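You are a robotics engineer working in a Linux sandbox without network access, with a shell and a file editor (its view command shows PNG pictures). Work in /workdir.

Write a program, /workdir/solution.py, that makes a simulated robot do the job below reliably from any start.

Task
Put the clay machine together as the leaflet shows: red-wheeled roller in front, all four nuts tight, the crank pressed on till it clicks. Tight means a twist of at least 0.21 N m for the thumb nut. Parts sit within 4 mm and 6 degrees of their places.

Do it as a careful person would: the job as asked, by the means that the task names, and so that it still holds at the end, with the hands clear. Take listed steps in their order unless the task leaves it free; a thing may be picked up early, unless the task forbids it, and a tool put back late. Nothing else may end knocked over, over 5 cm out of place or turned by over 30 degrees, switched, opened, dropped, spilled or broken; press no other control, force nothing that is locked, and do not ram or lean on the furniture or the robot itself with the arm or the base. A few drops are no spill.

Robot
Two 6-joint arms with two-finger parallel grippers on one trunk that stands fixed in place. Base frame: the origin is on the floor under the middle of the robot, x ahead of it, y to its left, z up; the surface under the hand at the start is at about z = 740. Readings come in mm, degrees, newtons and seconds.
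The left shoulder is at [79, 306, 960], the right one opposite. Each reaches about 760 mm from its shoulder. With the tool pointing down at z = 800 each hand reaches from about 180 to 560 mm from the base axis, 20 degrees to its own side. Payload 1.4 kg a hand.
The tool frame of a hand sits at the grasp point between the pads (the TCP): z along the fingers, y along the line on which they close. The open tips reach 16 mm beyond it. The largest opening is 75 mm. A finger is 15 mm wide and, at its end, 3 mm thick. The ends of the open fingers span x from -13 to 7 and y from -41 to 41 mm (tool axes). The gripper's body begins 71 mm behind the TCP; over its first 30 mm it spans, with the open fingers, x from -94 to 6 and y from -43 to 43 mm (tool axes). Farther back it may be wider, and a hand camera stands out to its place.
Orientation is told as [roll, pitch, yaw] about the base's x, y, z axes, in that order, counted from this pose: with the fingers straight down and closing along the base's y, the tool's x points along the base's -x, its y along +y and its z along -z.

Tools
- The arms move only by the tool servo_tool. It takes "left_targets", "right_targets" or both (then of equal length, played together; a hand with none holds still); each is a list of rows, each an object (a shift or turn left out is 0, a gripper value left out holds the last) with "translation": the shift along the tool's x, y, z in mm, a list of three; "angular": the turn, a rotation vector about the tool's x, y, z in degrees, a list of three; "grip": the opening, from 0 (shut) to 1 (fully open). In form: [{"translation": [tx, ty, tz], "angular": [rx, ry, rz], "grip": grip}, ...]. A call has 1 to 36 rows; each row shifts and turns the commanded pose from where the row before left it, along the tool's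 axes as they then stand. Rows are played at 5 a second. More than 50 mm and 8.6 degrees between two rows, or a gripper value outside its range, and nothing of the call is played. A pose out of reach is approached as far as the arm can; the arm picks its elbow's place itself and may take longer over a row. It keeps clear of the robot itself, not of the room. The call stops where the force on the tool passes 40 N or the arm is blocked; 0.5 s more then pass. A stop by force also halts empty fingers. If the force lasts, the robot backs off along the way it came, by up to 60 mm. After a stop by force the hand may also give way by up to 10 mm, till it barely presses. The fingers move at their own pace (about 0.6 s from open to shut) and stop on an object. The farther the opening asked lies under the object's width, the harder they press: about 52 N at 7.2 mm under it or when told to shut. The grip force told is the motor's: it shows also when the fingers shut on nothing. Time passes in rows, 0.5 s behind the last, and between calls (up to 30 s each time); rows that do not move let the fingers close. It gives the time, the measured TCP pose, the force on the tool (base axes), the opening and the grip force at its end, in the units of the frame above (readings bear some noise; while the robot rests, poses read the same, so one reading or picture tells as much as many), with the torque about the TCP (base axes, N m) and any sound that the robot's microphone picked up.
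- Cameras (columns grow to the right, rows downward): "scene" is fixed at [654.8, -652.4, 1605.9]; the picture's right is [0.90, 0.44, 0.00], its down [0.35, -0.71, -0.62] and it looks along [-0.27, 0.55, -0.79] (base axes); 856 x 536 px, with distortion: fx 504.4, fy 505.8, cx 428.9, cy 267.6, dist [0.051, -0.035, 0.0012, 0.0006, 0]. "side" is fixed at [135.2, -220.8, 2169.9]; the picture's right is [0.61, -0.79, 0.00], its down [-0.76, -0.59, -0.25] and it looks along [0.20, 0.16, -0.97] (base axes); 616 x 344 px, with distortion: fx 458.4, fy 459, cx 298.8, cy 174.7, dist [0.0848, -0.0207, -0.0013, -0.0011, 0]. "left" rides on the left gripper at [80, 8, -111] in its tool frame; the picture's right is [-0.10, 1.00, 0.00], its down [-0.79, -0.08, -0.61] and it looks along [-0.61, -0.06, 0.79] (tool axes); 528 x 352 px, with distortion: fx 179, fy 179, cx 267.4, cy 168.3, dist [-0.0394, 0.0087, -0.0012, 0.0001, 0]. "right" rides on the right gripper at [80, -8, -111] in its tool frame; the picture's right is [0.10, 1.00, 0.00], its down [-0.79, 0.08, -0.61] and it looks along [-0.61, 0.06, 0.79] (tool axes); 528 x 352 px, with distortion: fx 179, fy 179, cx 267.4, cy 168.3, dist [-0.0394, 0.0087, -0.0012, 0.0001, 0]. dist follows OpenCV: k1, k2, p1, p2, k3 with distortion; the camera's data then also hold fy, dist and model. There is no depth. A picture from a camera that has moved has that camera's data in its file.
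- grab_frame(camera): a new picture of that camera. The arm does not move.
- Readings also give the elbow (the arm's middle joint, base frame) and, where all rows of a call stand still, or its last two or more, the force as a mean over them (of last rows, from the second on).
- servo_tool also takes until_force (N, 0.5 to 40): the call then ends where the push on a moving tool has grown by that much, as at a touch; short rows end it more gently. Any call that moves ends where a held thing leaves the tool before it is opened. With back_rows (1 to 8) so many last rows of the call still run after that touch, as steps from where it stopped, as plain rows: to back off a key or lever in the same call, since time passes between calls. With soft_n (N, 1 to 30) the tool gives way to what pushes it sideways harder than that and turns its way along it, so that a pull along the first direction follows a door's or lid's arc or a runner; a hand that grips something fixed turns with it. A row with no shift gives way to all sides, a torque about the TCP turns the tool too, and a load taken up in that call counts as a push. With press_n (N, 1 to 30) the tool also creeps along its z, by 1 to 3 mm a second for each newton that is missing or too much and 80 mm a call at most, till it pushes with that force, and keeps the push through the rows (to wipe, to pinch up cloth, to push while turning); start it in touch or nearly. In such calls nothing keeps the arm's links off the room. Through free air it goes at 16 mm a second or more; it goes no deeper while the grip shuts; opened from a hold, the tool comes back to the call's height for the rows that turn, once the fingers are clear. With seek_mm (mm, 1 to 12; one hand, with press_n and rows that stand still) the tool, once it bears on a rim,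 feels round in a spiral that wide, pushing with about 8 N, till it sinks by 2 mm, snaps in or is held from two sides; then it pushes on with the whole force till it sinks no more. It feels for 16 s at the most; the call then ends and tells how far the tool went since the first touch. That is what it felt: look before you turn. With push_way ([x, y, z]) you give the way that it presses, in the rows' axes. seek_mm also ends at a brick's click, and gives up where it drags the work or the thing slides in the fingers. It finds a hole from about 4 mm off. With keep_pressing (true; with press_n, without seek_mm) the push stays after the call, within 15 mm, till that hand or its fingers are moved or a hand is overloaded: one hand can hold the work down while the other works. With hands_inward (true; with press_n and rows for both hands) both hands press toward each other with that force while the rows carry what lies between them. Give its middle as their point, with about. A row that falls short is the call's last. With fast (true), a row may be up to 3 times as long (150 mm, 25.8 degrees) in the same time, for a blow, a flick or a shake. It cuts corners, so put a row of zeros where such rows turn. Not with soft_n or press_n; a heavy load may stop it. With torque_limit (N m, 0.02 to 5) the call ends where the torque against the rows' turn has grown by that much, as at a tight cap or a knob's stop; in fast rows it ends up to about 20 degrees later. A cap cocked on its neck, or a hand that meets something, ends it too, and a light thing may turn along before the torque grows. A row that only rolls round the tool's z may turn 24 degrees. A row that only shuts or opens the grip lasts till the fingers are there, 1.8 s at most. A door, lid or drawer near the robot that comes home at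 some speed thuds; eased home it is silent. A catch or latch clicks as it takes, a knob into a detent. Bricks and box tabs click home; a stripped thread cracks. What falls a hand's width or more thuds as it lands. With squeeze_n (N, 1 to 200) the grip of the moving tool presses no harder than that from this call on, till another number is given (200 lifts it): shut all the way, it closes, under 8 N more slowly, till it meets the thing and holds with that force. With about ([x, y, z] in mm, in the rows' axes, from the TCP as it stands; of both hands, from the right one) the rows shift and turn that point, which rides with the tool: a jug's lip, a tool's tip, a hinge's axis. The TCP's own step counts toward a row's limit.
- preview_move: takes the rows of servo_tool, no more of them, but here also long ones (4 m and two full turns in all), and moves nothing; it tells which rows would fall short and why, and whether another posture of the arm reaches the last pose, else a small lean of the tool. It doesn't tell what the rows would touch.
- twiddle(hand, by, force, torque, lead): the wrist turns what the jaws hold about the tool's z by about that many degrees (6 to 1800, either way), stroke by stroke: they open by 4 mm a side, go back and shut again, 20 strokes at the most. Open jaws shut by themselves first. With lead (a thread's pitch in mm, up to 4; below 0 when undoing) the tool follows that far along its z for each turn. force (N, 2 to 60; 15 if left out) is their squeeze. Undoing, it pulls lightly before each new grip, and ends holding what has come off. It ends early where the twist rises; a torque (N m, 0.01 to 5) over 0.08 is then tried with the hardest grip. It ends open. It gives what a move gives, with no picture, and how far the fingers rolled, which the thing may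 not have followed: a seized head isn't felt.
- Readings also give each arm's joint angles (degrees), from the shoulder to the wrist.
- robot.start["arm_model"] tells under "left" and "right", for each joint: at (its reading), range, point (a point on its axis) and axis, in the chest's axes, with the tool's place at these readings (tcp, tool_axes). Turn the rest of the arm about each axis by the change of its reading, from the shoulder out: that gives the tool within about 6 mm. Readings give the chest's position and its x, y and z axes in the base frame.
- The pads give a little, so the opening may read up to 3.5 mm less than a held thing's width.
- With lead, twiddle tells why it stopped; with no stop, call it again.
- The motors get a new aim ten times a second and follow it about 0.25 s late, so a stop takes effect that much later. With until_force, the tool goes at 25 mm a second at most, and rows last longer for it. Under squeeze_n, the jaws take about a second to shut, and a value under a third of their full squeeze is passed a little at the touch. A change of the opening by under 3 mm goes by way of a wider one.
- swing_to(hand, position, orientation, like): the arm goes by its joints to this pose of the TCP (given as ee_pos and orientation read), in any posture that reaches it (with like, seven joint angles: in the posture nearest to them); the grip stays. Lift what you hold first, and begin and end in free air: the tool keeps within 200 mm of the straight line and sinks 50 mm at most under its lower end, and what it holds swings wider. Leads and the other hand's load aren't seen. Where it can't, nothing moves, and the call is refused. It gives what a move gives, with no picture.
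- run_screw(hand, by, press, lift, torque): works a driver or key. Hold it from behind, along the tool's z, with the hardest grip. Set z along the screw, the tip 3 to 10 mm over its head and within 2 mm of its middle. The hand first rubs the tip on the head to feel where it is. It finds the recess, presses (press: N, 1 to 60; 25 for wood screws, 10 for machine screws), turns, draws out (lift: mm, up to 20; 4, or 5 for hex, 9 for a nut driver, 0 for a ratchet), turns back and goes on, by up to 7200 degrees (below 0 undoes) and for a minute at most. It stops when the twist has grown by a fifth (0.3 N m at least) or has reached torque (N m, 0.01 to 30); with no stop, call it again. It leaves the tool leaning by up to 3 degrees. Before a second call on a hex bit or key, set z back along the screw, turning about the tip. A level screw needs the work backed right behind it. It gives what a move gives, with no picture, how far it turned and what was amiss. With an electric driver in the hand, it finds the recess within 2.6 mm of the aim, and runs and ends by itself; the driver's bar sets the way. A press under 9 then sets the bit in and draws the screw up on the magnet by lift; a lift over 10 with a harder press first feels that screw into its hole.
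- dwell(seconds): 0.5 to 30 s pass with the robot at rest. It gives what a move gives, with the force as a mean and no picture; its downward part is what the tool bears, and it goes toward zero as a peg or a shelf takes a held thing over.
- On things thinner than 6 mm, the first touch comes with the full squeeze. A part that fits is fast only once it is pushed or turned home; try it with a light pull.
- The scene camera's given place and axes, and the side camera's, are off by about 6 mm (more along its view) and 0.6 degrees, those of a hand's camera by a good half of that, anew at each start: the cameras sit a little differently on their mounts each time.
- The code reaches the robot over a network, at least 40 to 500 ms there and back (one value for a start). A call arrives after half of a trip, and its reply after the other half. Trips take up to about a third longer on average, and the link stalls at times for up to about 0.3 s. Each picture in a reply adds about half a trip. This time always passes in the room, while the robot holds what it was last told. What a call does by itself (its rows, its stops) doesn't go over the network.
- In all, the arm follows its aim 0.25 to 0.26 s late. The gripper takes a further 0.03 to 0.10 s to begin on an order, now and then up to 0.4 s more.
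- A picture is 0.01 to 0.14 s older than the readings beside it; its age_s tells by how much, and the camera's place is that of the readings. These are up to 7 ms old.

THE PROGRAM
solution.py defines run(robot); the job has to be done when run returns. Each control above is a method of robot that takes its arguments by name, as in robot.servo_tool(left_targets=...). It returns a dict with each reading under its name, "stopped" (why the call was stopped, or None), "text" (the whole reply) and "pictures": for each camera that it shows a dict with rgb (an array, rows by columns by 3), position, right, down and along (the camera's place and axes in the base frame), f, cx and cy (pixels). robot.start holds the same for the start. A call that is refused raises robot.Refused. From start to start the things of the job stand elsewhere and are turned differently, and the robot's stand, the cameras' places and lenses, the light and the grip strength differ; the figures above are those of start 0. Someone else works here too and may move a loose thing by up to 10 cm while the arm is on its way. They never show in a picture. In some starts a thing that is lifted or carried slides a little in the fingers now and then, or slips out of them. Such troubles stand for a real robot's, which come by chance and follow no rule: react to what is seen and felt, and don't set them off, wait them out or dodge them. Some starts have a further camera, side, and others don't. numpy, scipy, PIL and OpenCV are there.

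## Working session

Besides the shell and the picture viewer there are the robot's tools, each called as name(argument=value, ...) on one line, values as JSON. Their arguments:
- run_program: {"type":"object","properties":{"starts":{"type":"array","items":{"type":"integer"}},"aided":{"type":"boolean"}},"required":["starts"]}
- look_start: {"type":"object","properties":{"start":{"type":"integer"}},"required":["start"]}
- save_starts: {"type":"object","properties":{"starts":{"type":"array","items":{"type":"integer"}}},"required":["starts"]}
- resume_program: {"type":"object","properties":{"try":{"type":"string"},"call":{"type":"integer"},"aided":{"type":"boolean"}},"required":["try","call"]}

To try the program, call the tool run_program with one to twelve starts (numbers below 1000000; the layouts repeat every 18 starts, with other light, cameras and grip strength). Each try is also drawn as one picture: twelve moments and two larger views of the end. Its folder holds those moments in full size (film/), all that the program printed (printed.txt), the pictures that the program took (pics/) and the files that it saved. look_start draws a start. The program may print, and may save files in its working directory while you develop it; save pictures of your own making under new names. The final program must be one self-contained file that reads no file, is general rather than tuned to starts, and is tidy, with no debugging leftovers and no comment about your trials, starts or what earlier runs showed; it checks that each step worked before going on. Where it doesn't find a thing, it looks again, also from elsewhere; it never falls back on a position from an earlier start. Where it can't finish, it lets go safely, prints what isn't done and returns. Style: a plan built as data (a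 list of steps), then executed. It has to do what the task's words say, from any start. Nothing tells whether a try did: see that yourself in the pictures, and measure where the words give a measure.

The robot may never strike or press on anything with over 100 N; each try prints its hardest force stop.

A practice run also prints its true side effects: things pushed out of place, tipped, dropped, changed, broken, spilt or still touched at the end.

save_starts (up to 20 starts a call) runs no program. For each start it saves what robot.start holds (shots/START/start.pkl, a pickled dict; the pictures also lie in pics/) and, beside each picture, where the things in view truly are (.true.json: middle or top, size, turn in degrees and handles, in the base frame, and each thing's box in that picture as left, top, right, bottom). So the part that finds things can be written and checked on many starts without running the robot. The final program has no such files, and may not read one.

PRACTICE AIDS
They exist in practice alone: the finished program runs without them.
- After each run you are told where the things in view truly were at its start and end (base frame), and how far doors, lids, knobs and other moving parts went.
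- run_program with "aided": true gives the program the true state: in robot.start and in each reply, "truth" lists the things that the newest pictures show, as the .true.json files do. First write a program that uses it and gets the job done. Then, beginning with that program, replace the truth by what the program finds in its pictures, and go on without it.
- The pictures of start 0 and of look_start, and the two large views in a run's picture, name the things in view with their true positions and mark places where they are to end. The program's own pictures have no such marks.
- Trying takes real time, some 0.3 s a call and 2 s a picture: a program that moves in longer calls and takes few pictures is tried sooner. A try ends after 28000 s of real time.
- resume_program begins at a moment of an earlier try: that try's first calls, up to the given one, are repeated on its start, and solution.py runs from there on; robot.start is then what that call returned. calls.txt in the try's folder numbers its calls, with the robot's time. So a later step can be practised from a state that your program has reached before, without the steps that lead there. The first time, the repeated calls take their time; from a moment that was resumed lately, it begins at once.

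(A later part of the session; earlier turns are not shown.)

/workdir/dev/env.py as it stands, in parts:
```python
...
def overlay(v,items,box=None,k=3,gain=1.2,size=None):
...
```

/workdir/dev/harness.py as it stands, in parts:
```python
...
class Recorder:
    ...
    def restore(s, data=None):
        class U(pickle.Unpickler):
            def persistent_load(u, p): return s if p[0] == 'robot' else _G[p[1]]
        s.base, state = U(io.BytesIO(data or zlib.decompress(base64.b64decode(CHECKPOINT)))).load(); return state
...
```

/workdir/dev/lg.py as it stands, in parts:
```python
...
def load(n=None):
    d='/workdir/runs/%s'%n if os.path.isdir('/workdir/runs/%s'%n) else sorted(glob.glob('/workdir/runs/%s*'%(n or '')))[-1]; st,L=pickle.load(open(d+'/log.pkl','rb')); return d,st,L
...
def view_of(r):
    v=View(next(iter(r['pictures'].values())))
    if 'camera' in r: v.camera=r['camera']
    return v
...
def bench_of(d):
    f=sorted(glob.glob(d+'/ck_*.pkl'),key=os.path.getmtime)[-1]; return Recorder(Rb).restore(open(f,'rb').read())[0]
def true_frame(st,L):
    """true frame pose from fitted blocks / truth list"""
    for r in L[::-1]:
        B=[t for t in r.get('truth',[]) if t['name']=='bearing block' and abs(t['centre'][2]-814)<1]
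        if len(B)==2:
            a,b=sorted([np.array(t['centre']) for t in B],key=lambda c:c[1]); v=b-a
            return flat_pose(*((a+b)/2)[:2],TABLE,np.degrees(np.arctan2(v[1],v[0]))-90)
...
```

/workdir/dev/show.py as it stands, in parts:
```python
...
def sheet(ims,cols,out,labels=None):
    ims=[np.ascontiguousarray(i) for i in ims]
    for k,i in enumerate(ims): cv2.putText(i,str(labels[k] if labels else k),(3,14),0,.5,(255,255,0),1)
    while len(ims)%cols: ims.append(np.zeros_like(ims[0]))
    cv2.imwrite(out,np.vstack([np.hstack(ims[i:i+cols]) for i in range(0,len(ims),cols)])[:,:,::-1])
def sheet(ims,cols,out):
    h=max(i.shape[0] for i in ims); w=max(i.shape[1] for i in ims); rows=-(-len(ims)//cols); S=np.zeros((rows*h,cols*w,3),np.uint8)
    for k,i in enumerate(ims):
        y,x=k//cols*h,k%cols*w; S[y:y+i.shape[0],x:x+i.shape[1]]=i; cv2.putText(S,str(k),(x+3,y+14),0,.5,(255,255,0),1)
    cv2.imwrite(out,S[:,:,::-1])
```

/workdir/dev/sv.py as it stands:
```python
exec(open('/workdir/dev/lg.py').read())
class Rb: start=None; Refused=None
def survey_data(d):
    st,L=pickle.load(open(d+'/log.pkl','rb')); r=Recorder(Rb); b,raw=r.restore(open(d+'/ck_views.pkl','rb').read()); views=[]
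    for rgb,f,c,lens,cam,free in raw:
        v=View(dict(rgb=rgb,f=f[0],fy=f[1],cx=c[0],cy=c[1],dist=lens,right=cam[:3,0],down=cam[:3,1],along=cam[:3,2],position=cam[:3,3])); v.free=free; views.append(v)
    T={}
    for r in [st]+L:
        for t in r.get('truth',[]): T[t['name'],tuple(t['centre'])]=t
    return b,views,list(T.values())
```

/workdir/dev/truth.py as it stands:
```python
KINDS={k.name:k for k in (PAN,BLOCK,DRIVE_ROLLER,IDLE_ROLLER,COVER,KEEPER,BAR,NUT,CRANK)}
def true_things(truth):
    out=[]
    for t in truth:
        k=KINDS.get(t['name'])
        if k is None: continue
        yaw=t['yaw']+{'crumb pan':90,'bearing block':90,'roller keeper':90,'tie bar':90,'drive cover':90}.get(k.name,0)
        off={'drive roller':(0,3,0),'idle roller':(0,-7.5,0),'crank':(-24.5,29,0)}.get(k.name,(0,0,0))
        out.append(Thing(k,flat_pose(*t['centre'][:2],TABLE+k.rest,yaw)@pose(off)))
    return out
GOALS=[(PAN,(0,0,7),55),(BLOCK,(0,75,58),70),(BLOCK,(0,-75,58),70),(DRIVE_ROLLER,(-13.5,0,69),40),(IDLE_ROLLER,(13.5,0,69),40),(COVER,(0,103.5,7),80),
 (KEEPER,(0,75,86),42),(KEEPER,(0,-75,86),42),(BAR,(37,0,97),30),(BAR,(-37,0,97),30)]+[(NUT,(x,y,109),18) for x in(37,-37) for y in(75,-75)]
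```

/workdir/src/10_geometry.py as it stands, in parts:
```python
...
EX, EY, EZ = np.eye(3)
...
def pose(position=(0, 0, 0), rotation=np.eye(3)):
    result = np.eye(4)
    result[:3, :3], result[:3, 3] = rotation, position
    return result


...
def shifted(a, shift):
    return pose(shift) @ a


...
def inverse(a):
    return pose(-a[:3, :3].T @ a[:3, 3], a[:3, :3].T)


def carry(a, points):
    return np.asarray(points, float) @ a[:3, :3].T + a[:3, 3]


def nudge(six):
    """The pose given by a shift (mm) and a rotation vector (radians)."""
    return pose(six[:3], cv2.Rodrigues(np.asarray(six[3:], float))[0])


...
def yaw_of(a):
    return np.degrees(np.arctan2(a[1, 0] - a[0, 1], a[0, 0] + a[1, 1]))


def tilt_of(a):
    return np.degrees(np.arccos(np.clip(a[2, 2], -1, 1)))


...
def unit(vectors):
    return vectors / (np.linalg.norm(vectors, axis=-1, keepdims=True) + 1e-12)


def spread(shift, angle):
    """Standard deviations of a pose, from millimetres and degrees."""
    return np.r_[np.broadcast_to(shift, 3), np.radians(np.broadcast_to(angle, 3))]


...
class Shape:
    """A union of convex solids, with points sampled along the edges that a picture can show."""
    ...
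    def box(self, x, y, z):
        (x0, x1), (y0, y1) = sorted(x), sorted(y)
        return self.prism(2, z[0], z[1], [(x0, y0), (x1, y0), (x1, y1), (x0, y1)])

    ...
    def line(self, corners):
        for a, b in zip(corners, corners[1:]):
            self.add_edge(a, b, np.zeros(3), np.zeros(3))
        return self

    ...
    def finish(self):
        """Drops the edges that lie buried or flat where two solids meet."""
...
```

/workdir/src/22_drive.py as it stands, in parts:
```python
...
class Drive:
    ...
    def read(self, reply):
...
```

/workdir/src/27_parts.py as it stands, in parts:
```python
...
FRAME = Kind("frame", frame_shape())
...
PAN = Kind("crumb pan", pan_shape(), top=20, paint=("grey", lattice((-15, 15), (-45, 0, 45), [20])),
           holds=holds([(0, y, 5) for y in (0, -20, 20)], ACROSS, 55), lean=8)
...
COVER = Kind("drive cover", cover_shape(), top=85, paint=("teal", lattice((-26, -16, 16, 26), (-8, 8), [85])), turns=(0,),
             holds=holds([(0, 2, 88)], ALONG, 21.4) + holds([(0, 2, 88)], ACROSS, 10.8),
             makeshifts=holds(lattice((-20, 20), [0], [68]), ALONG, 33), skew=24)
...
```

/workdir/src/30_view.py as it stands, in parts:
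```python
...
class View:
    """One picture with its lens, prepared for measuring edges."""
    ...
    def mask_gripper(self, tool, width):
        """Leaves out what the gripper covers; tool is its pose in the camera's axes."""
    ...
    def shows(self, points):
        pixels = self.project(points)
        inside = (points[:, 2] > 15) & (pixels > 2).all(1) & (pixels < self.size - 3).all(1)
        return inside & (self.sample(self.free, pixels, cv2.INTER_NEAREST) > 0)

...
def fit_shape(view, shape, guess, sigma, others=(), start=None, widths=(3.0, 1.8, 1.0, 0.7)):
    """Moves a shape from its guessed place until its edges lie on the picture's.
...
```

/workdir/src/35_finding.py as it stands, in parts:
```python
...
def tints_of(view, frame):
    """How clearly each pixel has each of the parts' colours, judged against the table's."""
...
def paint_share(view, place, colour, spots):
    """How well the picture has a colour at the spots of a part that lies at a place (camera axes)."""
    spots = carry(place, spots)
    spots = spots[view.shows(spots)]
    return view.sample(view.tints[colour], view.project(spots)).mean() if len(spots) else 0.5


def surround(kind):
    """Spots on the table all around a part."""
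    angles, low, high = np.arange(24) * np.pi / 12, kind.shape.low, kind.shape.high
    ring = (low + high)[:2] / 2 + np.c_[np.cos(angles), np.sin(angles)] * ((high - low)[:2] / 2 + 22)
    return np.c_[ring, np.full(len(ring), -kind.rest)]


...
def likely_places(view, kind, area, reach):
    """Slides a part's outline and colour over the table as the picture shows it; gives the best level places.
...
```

View /workdir/v/a.png

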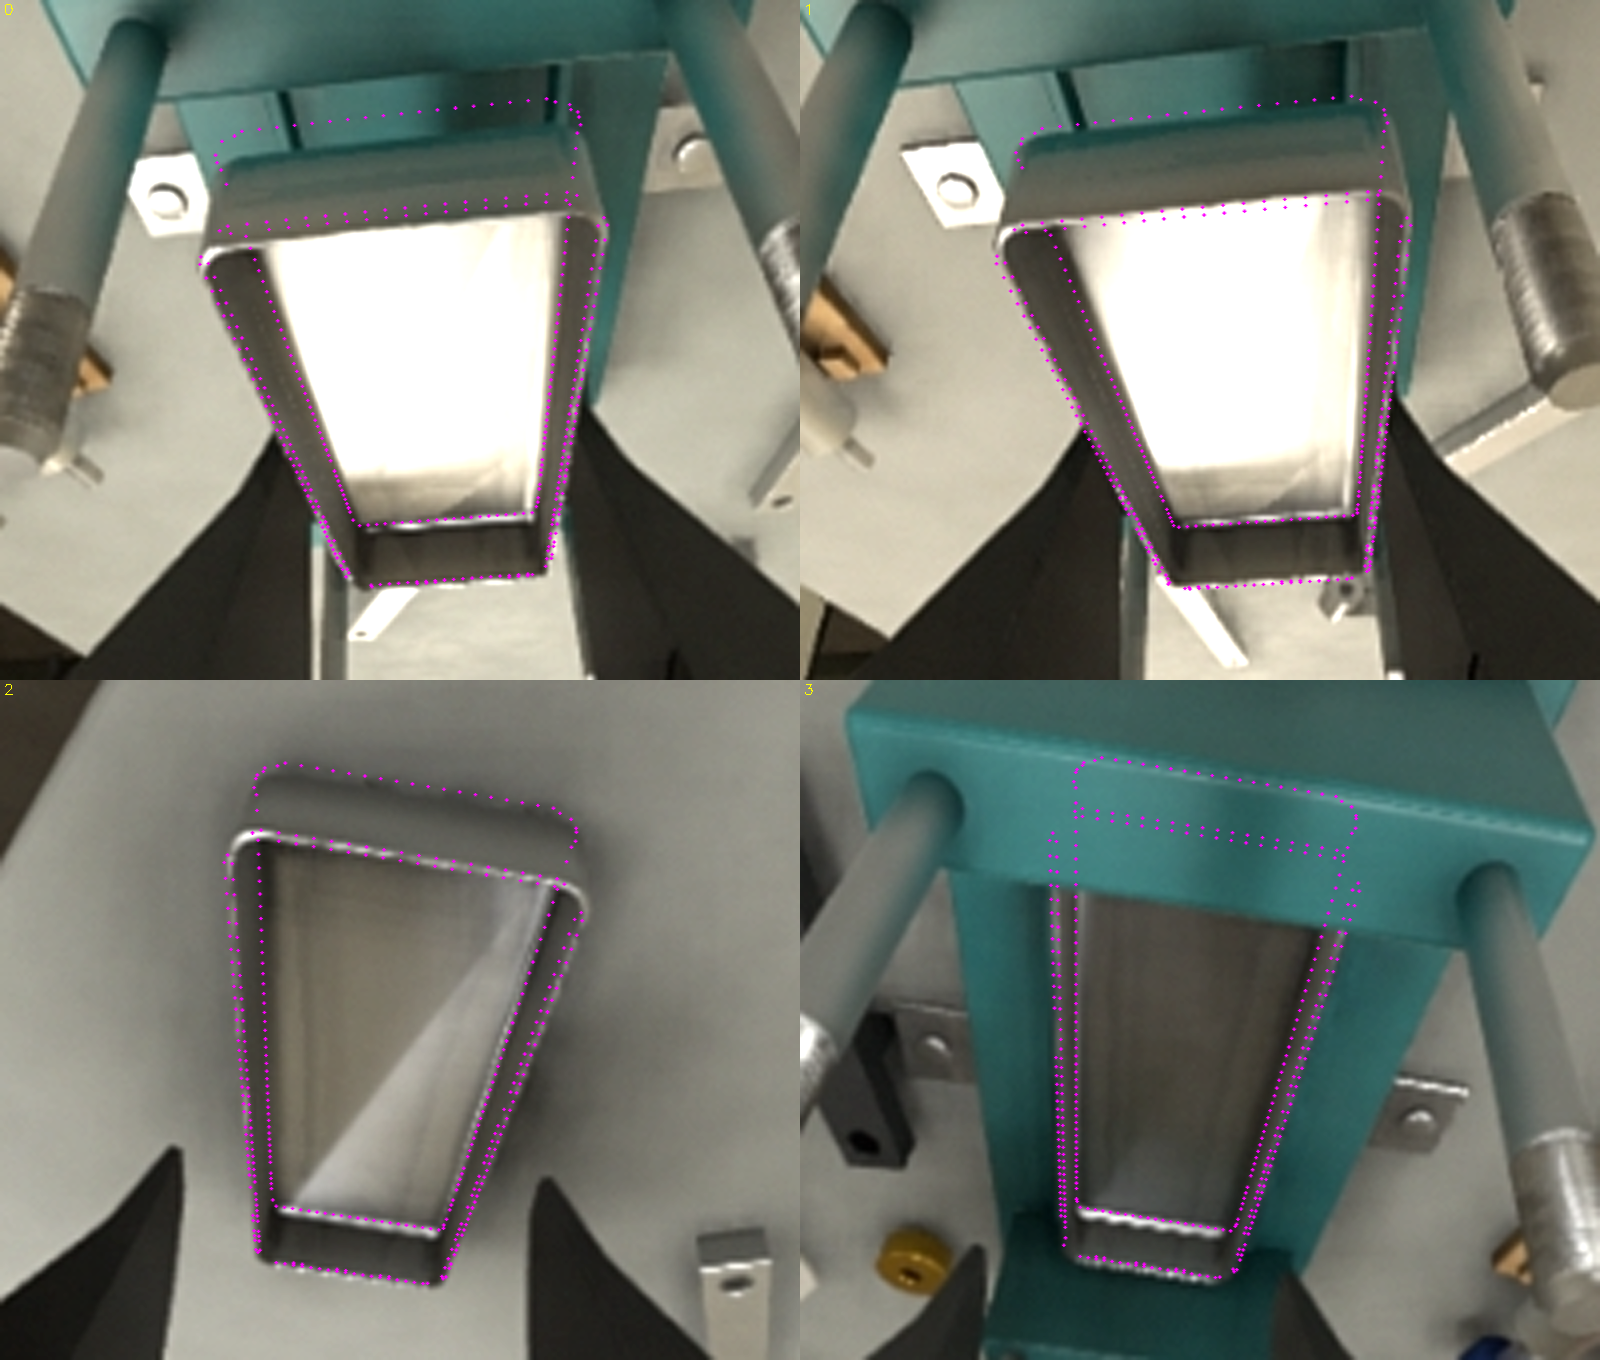

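```bash
cd /workdir; cp -r src /tmp/src027; cat > dev/q10.py <<'E'
# pan shape test: refit logged pan pictures
exec(open('/workdir/dev/lg.py').read())
def pan2(o=0.0,i=1.3,bottom=False,r=5,top=20):
    shape = Shape().box((-26.3, 26.3), (-61.3, 61.3), (0, 1.2))
    for side in (-1, 1):
        shape.box((side * 26.6, side * 27.2), (-58, 58), (0, 19.6)).box((-23, 23), (side * 61.6, side * 62.2), (0, 19.6))
    shape.samples=[]
    for inset in (o,i):
        if inset is None: continue
        c=[(sx*(27.5-r)+(r-inset)*np.cos(a),sy*(62.5-r)+(r-inset)*np.sin(a),top) for q,(sx,sy) in enumerate(((1,1),(-1,1),(-1,-1),(1,-1))) for a in np.radians(90*q+np.array([0,45,90]))]
        shape.line(np.array(c+c[:1]))
    if bottom:
        for s in(-1,1): shape.line(np.array([(-21,s*61.5,1.),(21,s*61.5,1.)]))
    return shape.finish()
data=[]
for d in sorted(glob.glob('runs/027_*')):
    if not os.path.exists(d+'/log.pkl'): continue
    st,L=pickle.load(open(d+'/log.pkl','rb')); T=true_frame(st,L)
    if T is None: continue
    F=bench_of(d).frame.place; w=75
    for r in L[:90]:
        if r['call']!='grab_frame': w=r[('left' if 'left_targets' in r['args'] else 'right')+'_width']; continue
        key='load' if 'load' in r else 'part' if 'part' in r else None
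        if key and r[key][0]=='crumb pan' and r['frame'][1]>150:
            v=view_of(r); v.mask_gripper(r['mount'],w)
            P=r['mount']@r['load'][3]@inverse(nudge(r['load'][4])) if key=='load' else inverse(v.camera)@r['part'][3]
            tr=[t for t in r['truth'] if 'pan' in t['name']]
            if tr and r[key][1]>.4: data.append((d[9:],r['n'],'load' if key=='load' else 'seat' if 'seen' in r else 'table',v,P,F,carry(inverse(T),tr[0]['centre'])))
def test(shape,verbose=False):
    out={}
    for d,n,key,v,P,F,t in data:
        sc=[(FRAME.shape,inverse(v.camera)@F)] if key=='seat' else []
        f=fit_shape(v,shape,P,spread([3,4,4],[4,4,3]),sc); W=inverse(F)@v.camera@f.place; c=carry(W,(0,0,10)); e=c-t
        fw=unit((c-(inverse(F)@v.camera)[:3,3])*[1,1,0]); out.setdefault(key,[]).append([e@fw,e@np.cross(EZ,fw),e[2],f.score])
        if verbose: print(d,n,key,np.round(out[key][-1],2),round(tilt_of(W),1))
    for k,v in out.items(): print('  ',k,len(v),np.median(v,0),np.std(v,0)[:3])
if __name__=='__main__':
  print('old');test(PAN.shape)
  for kw in (dict(),dict(bottom=True),dict(i=None),dict(o=None),dict(o=-.2,i=1.5),dict(o=-.2,i=1.5,bottom=True)): print(kw); test(pan2(**kw))
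E
python dev/q10.py
```

```text
old
   load 14 [ 1.05 -0.21  0.36  0.47] [2.18 0.95 0.61]
   seat 10 [-0.62  1.92  1.69  0.59] [3.16 2.06 1.39]
   table 12 [-2.33  0.35  1.51  0.52] [1.35 2.17 0.7 ]
{}
   load 14 [-0.52  0.02  0.8   0.61] [1.2  0.87 0.52]
   seat 10 [-0.79  0.91  1.67  0.62] [2.22 2.07 1.56]
   table 12 [-1.59  0.37  0.93  0.59] [1.51 1.99 1.01]
{'bottom': True}
   load 14 [-0.6   0.03  0.62  0.61] [1.41 0.88 0.45]
   seat 10 [-0.84  0.87  1.47  0.64] [2.42 2.06 1.33]
   table 12 [-1.68  0.34  0.94  0.6 ] [1.32 1.99 0.94]
{'i': None}
   load 14 [ 0.58 -0.03  0.06  0.73] [1.26 0.88 0.42]
   seat 10 [-1.42  1.53  0.44  0.73] [2.83 1.98 1.87]
   table 12 [ 0.13  0.2  -0.08  0.75] [1.71 2.09 0.89]
{'o': None}
   load 14 [-2.72 -0.51  1.36  0.75] [2.11 0.8  1.21]
   seat 10 [-2.63  0.76  1.94  0.7 ] [3.88 2.24 1.85]
   table 12 [-2.88  0.2   2.26  0.73] [1.46 1.91 0.99]
{'o': -0.2, 'i': 1.5}
   load 14 [-0.02 -0.23  0.43  0.59] [1.4  1.04 0.74]
   seat 10 [-1.11  0.9   1.1   0.61] [1.9  2.06 0.73]
   table 12 [-1.28  0.68  0.78  0.52] [1.55 1.88 1.03]
{'o': -0.2, 'i': 1.5, 'bottom': True}
   load 14 [-0.45  0.06  0.4   0.59] [1.76 1.11 0.75]
   seat 10 [-1.72  0.92  1.16  0.62] [1.73 2.04 1.05]
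   table 12 [-1.66  0.71  0.95  0.55] [1.67 1.87 1.  ]
```

```bash
cd /workdir; cat > /tmp/a.py <<'E'
exec(open('/workdir/dev/lg.py').read())
for d in sorted(glob.glob('runs/027_*')):
    if not os.path.exists(d+'/log.pkl'): continue
    st,L=pickle.load(open(d+'/log.pkl','rb')); T=true_frame(st,L)
    if T is None: continue
    b=bench_of(d); F=b.frame.place
    g=[max([r[s+'_grip_force'] for r in L if s+'_grip_force' in r]) for s in('left','right')]
    print(d[9:],(F-T)[:2,3].round(1),round(yaw_of(F)-yaw_of(T),2),[(h.calibration.values[:3].round(1).tolist(),h.calibration.values[6:12].round(1).tolist()) for h in b.hands],g)
    c=[t for r in L[-6:] for t in r.get('truth',[]) if t['name']=='crank']
    if c and c[-1]['centre'][2]>770: print('   crank',carry(inverse(T),c[-1]['centre']),c[-1])
E
python /tmp/a.py; cat dev/d2.py
```

```text
start1 [ 7.  -5.2] 0.25 [([10.1, -9.3, -1.8], [-0.5, -0.3, 0.7, 0.6, -1.7, -0.2]), ([8.3, -5.0, 0.7], [-0.1, -0.3, -0.0, -2.0, -1.0, -1.2])] [60.8, 60.9]
start10 [-4.4 -3. ] 0.25 [([-0.0, -10.4, 4.9], [0.6, 0.6, -0.7, 3.7, 2.3, 2.8]), ([-1.0, -1.6, 2.4], [-0.1, 0.0, 0.6, -0.7, -0.3, 0.7])] [50.7, 50.4]
start12 [-7.5 15.8] 0.04 [([-5.3, 12.5, 2.2], [-0.1, 0.0, -0.1, 1.6, 0.8, 2.6]), ([-3.7, 12.7, 0.3], [-0.1, -0.5, 0.3, 0.8, -1.3, -2.9])] [56.0, 55.9]
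start14 [-13.8 -16.1] 0.72 [([-14.5, -15.9, 1.2], [0.1, -0.7, 0.4, 0.1, 1.2, -0.4]), ([-13.5, -21.2, -0.1], [0.7, -0.4, -0.2, 3.8, -0.1, -1.7])] [55.9, 55.5]
start16 [ 0.4 -9.1] -0.39 [([3.8, -5.6, -0.0], [-0.3, 0.3, -0.7, -1.8, -2.4, -3.7]), ([-0.3, -20.8, 1.0], [0.2, 0.0, -0.0, 6.3, 0.0, -6.1])] [54.9, 54.8]
   crank [ -14.3  -120.41   47.  ] {'name': 'crank', 'centre': [496.0, -131.0, 787.0], 'size': [70.0, 21.0, 58.0], 'yaw': 177.0, 'tilt': 90, 'foot_top_z': [752.0, 822.0]}
start17 [0.6 1.4] 0.16 [([-0.5, 3.8, 3.0], [-0.2, -0.1, -0.7, -1.2, 0.9, 2.8]), ([3.7, -1.1, 1.2], [0.3, -0.4, 0.4, 1.6, 1.3, -2.2])] [59.8, 60.0]
   crank [ -14.  -121.5   47. ] {'name': 'crank', 'centre': [546.0, -182.0, 787.0], 'size': [70.0, 21.0, 58.0], 'yaw': 179.0, 'tilt': 90, 'foot_top_z': [752.0, 823.0]}
start2 [-0.8 -4.8] -0.13 [([3.7, 2.8, -2.4], [0.7, -1.4, 0.3, 3.4, 1.6, 5.2]), ([1.7, -4.5, 2.8], [0.1, 0.0, -0.4, 0.1, 0.8, 1.0])] [50.6, 50.8]
start3 [-4.4 -3.8] 0.18 [([14.3, -21.9, -3.1], [-0.2, 0.1, -0.0, 4.5, -1.0, 1.2])] [58.5, 0.2]
start5 [16.9  5.3] -0.1 [([16.7, -1.6, 1.3], [-0.5, -0.3, 0.4, 2.9, -0.6, -0.9]), ([16.9, 8.2, 1.6], [-0.3, 0.1, 0.3, -1.2, -0.4, 1.2])] [58.5, 58.7]
start9 [ 5.9 14. ] -0.22 [([6.8, 13.8, 0.9], [-0.1, -0.6, 0.1, -1.3, 0.3, -4.7]), ([8.1, 13.3, -0.1], [0.0, -0.7, -0.0, -0.6, 1.2, -1.1])] [53.4, 53.6]
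exec(open('/workdir/dev/sv.py').read())
for d in sorted(glob.glob('runs/%s'%sys.argv[1])):
    b,V,T=survey_data(d); true=true_things(T); F=b.frame.place; t0=time.time()
    leaf=leaflet_in(V[:4],F); t1=time.time(); standing=[b.frame,Thing(LEAFLET,leaf)]; S=[]; per=[]
    for v in V:
        v.tints=tints_of(v,F); s=list(parts_in(v,PARTS,F@pose((-20,0,0)),(280,520),standing)); S+=s; per.append(s)
    t2=time.time(); found=agree_on(S,{k:k.count for k in PARTS})
    off=np.median([min((f.place[:3,3]-t.place[:3,3] for t in true if t.kind is f.kind),key=np.linalg.norm) for f in found],0)
    for t in true: t.place=pose(off)@t.place
    print(d,'t %.1f %.1f'%(t1-t0,t2-t1),'leaf',six(leaf)[[0,1,5]]-[*off[:2],0],[(t['centre'][:2],t['yaw']+90) for t in T if t['name']=='leaflet'],'per view',[sum(any(alike(t,x) for _,x in s) for t in true) for s in per])
    line=[]
    for t in true:
        m=[f for f in found if alike(t,f)]
        line.append('%s %s'%(t.kind.name.split()[-1],'%.2f/%.0f'%(m[0].merit,m[0].distance(t.place)) if m else 'MISSED'))
    print('  ',*line,sep=', ')
    print('   WRONG',[(f.kind.name,six(f.place)[[0,1,5]],round(f.merit,2)) for f in found if not any(alike(t,f) for t in true)],'rivals',[(x.kind.name,round(x.merit,2),round(min(x.distance(t.place) for t in true))) for m,x in sorted(S,key=lambda s:-getattr(s[1],'merit',0)) if hasattr(x,'merit') and not any(alike(t,x) for t in true)][:6])
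```

```bash
cd /workdir; cat > /tmp/b.py <<'E'
exec(open('/workdir/dev/lg.py').read())
d,st,L=load('027_start3'); b=Recorder(Rb).restore(open(d+'/ck_0.pkl','rb').read())[0]; F=b.frame.place
tr=[t for r in L for t in r.get('truth',[]) if 'cover' in t['name']][0]; P=shifted(true_things([tr])[0].place,(-6,0,0)); print(tr)
ims=[]
for r in L[:18]+L[93:128]:
    if r['call']=='grab_frame':
        v=view_of(r); c=r['args']['camera']
        if c in b.fixed: v.camera=b.fixed[c]
        else: v.mask_gripper(r['mount'],75 if r['n']<20 else 33)
        Q=inverse(v.camera)@P
        if v.shows(carry(Q,[[0,0,50]]))[0]:
            v.tints=tints_of(v,F); f=fit_shape(v,COVER.shape,Q,spread([6,6,1.5],[.7,.7,5]))
            print(r['n'],c,round(f.score,2),f.count,round(paint_share(v,f.place,*COVER.paint),2),round(paint_share(v,f.place,'table',surround(COVER)),2),[p[:2,3].round() for p in likely_places(v,COVER,F@pose((-20,0,0)),(290,540))])
            ims.append(overlay(v,[(COVER.shape,f.place)],k=2,size=(200,170),gain=1.3))
sheet(ims[:8],4,'v/a.png')
E
python /tmp/b.py
```

```text
{'name': 'drive cover', 'centre': [132.0, 475.0, 791.0], 'size': [33.0, 66.0, 103.0], 'yaw': -28.0, 'tilt': 0, 'foot_top_z': [740.0, 843.0]}
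3 scene 0.42 225 0.67 0.31 [array([486., 374.]), array([469., 357.]), array([365., 461.])]
4 side 0.54 93 0.96 0.23 [array([324., 496.]), array([433., 440.]), array([310., 482.])]
8 left 0.4 308 1.0 0.47 [array([129., 470.]), array([365., 439.]), array([339., 465.])]
14 left 0.62 118 0.3 0.45 [array([269., 505.]), array([348., 422.]), array([388., 412.])]
111 scene 0.42 223 0.68 0.29 [array([359., 429.]), array([382., 401.]), array([469., 357.])]
112 side 0.54 92 0.94 0.25 [array([127., 473.]), array([371., 395.]), array([356., 410.])]
116 left 0.58 119 0.33 0.43 [array([280., 515.]), array([322., 422.]), array([267., 481.])]
124 left 0.52 128 0.59 0.47 [array([288., 515.]), array([271., 503.]), array([299., 454.])]
```

View /workdir/v/a.png

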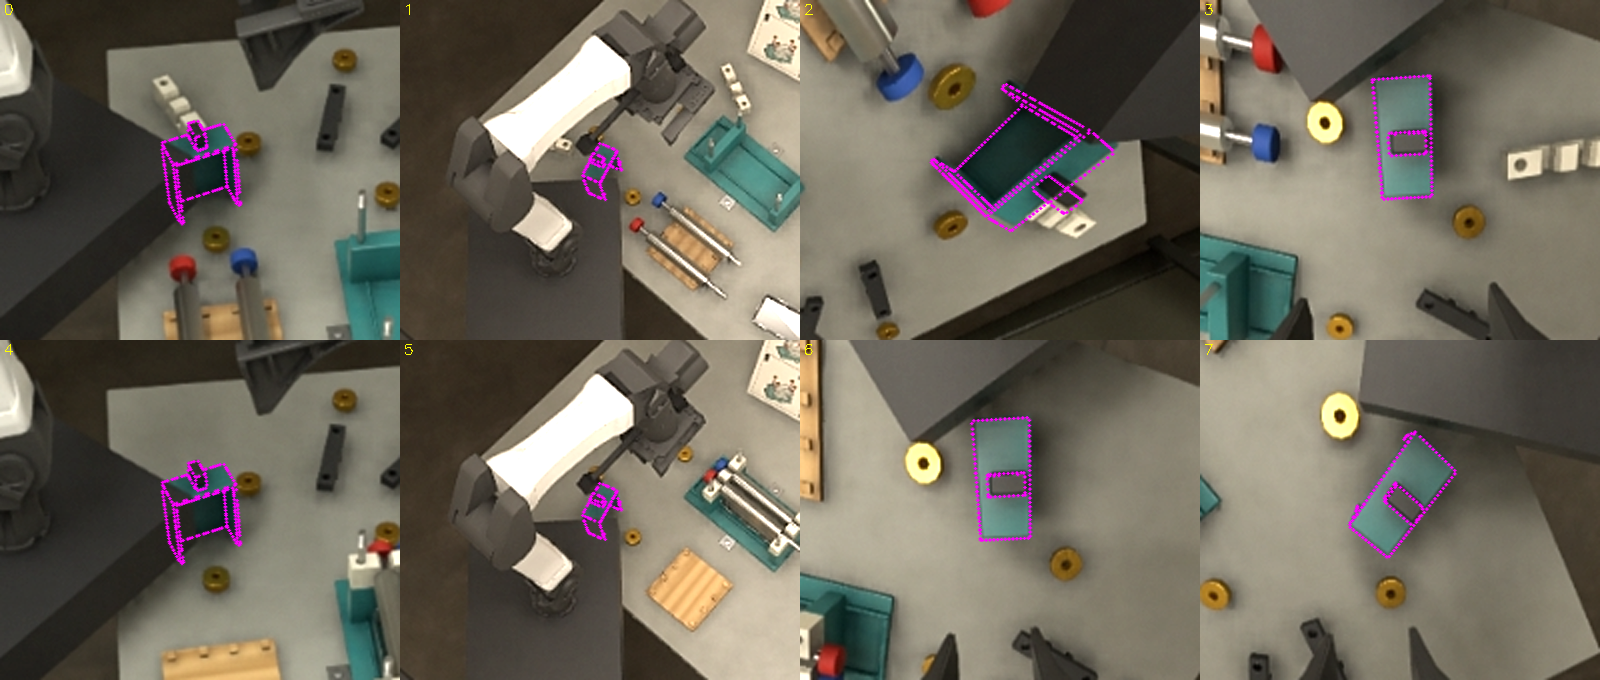

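```bash
cd /workdir; cat > /tmp/b.py <<'E'
exec(open('/workdir/dev/lg.py').read())
def beam(p): return Shape().box((p['x0'],p['x1']),(-p['y'],p['y']),(p['z0'],p['z1'])).finish()
p=dict(x0=-110,x1=110,y=float(sys.argv[1]),z0=float(sys.argv[2]),z1=float(sys.argv[3])); p['x0'],p['x1']=map(float,sys.argv[4:6])
ims=[]
d,st,L=load('027_start3'); b=Recorder(Rb).restore(open(d+'/ck_0.pkl','rb').read())[0]; W=b.frame.place@inverse(true_frame(st,L))
for n in (3,4,8,14,124):
    r=L[n-1]; v=view_of(r); c=r['args']['camera']
    if c in b.fixed: v.camera=b.fixed[c]
    im=overlay(v,[(beam(p),inverse(v.camera)@W)],k=1,box=(0,0,528,344) if c!='scene' else (150,100,678,444),gain=1.6); ims.append(im)
d,st,L=load('027_start17'); v=View(st['pictures']['scene']); ims.append(overlay(v,[(beam(p),inverse(v.camera))],k=1,box=(100,150,628,494),gain=1.6))
sheet(ims,3,'v/a.png')
E
python /tmp/b.py 420 850 890 -110 110
```

```text
(no output)
```

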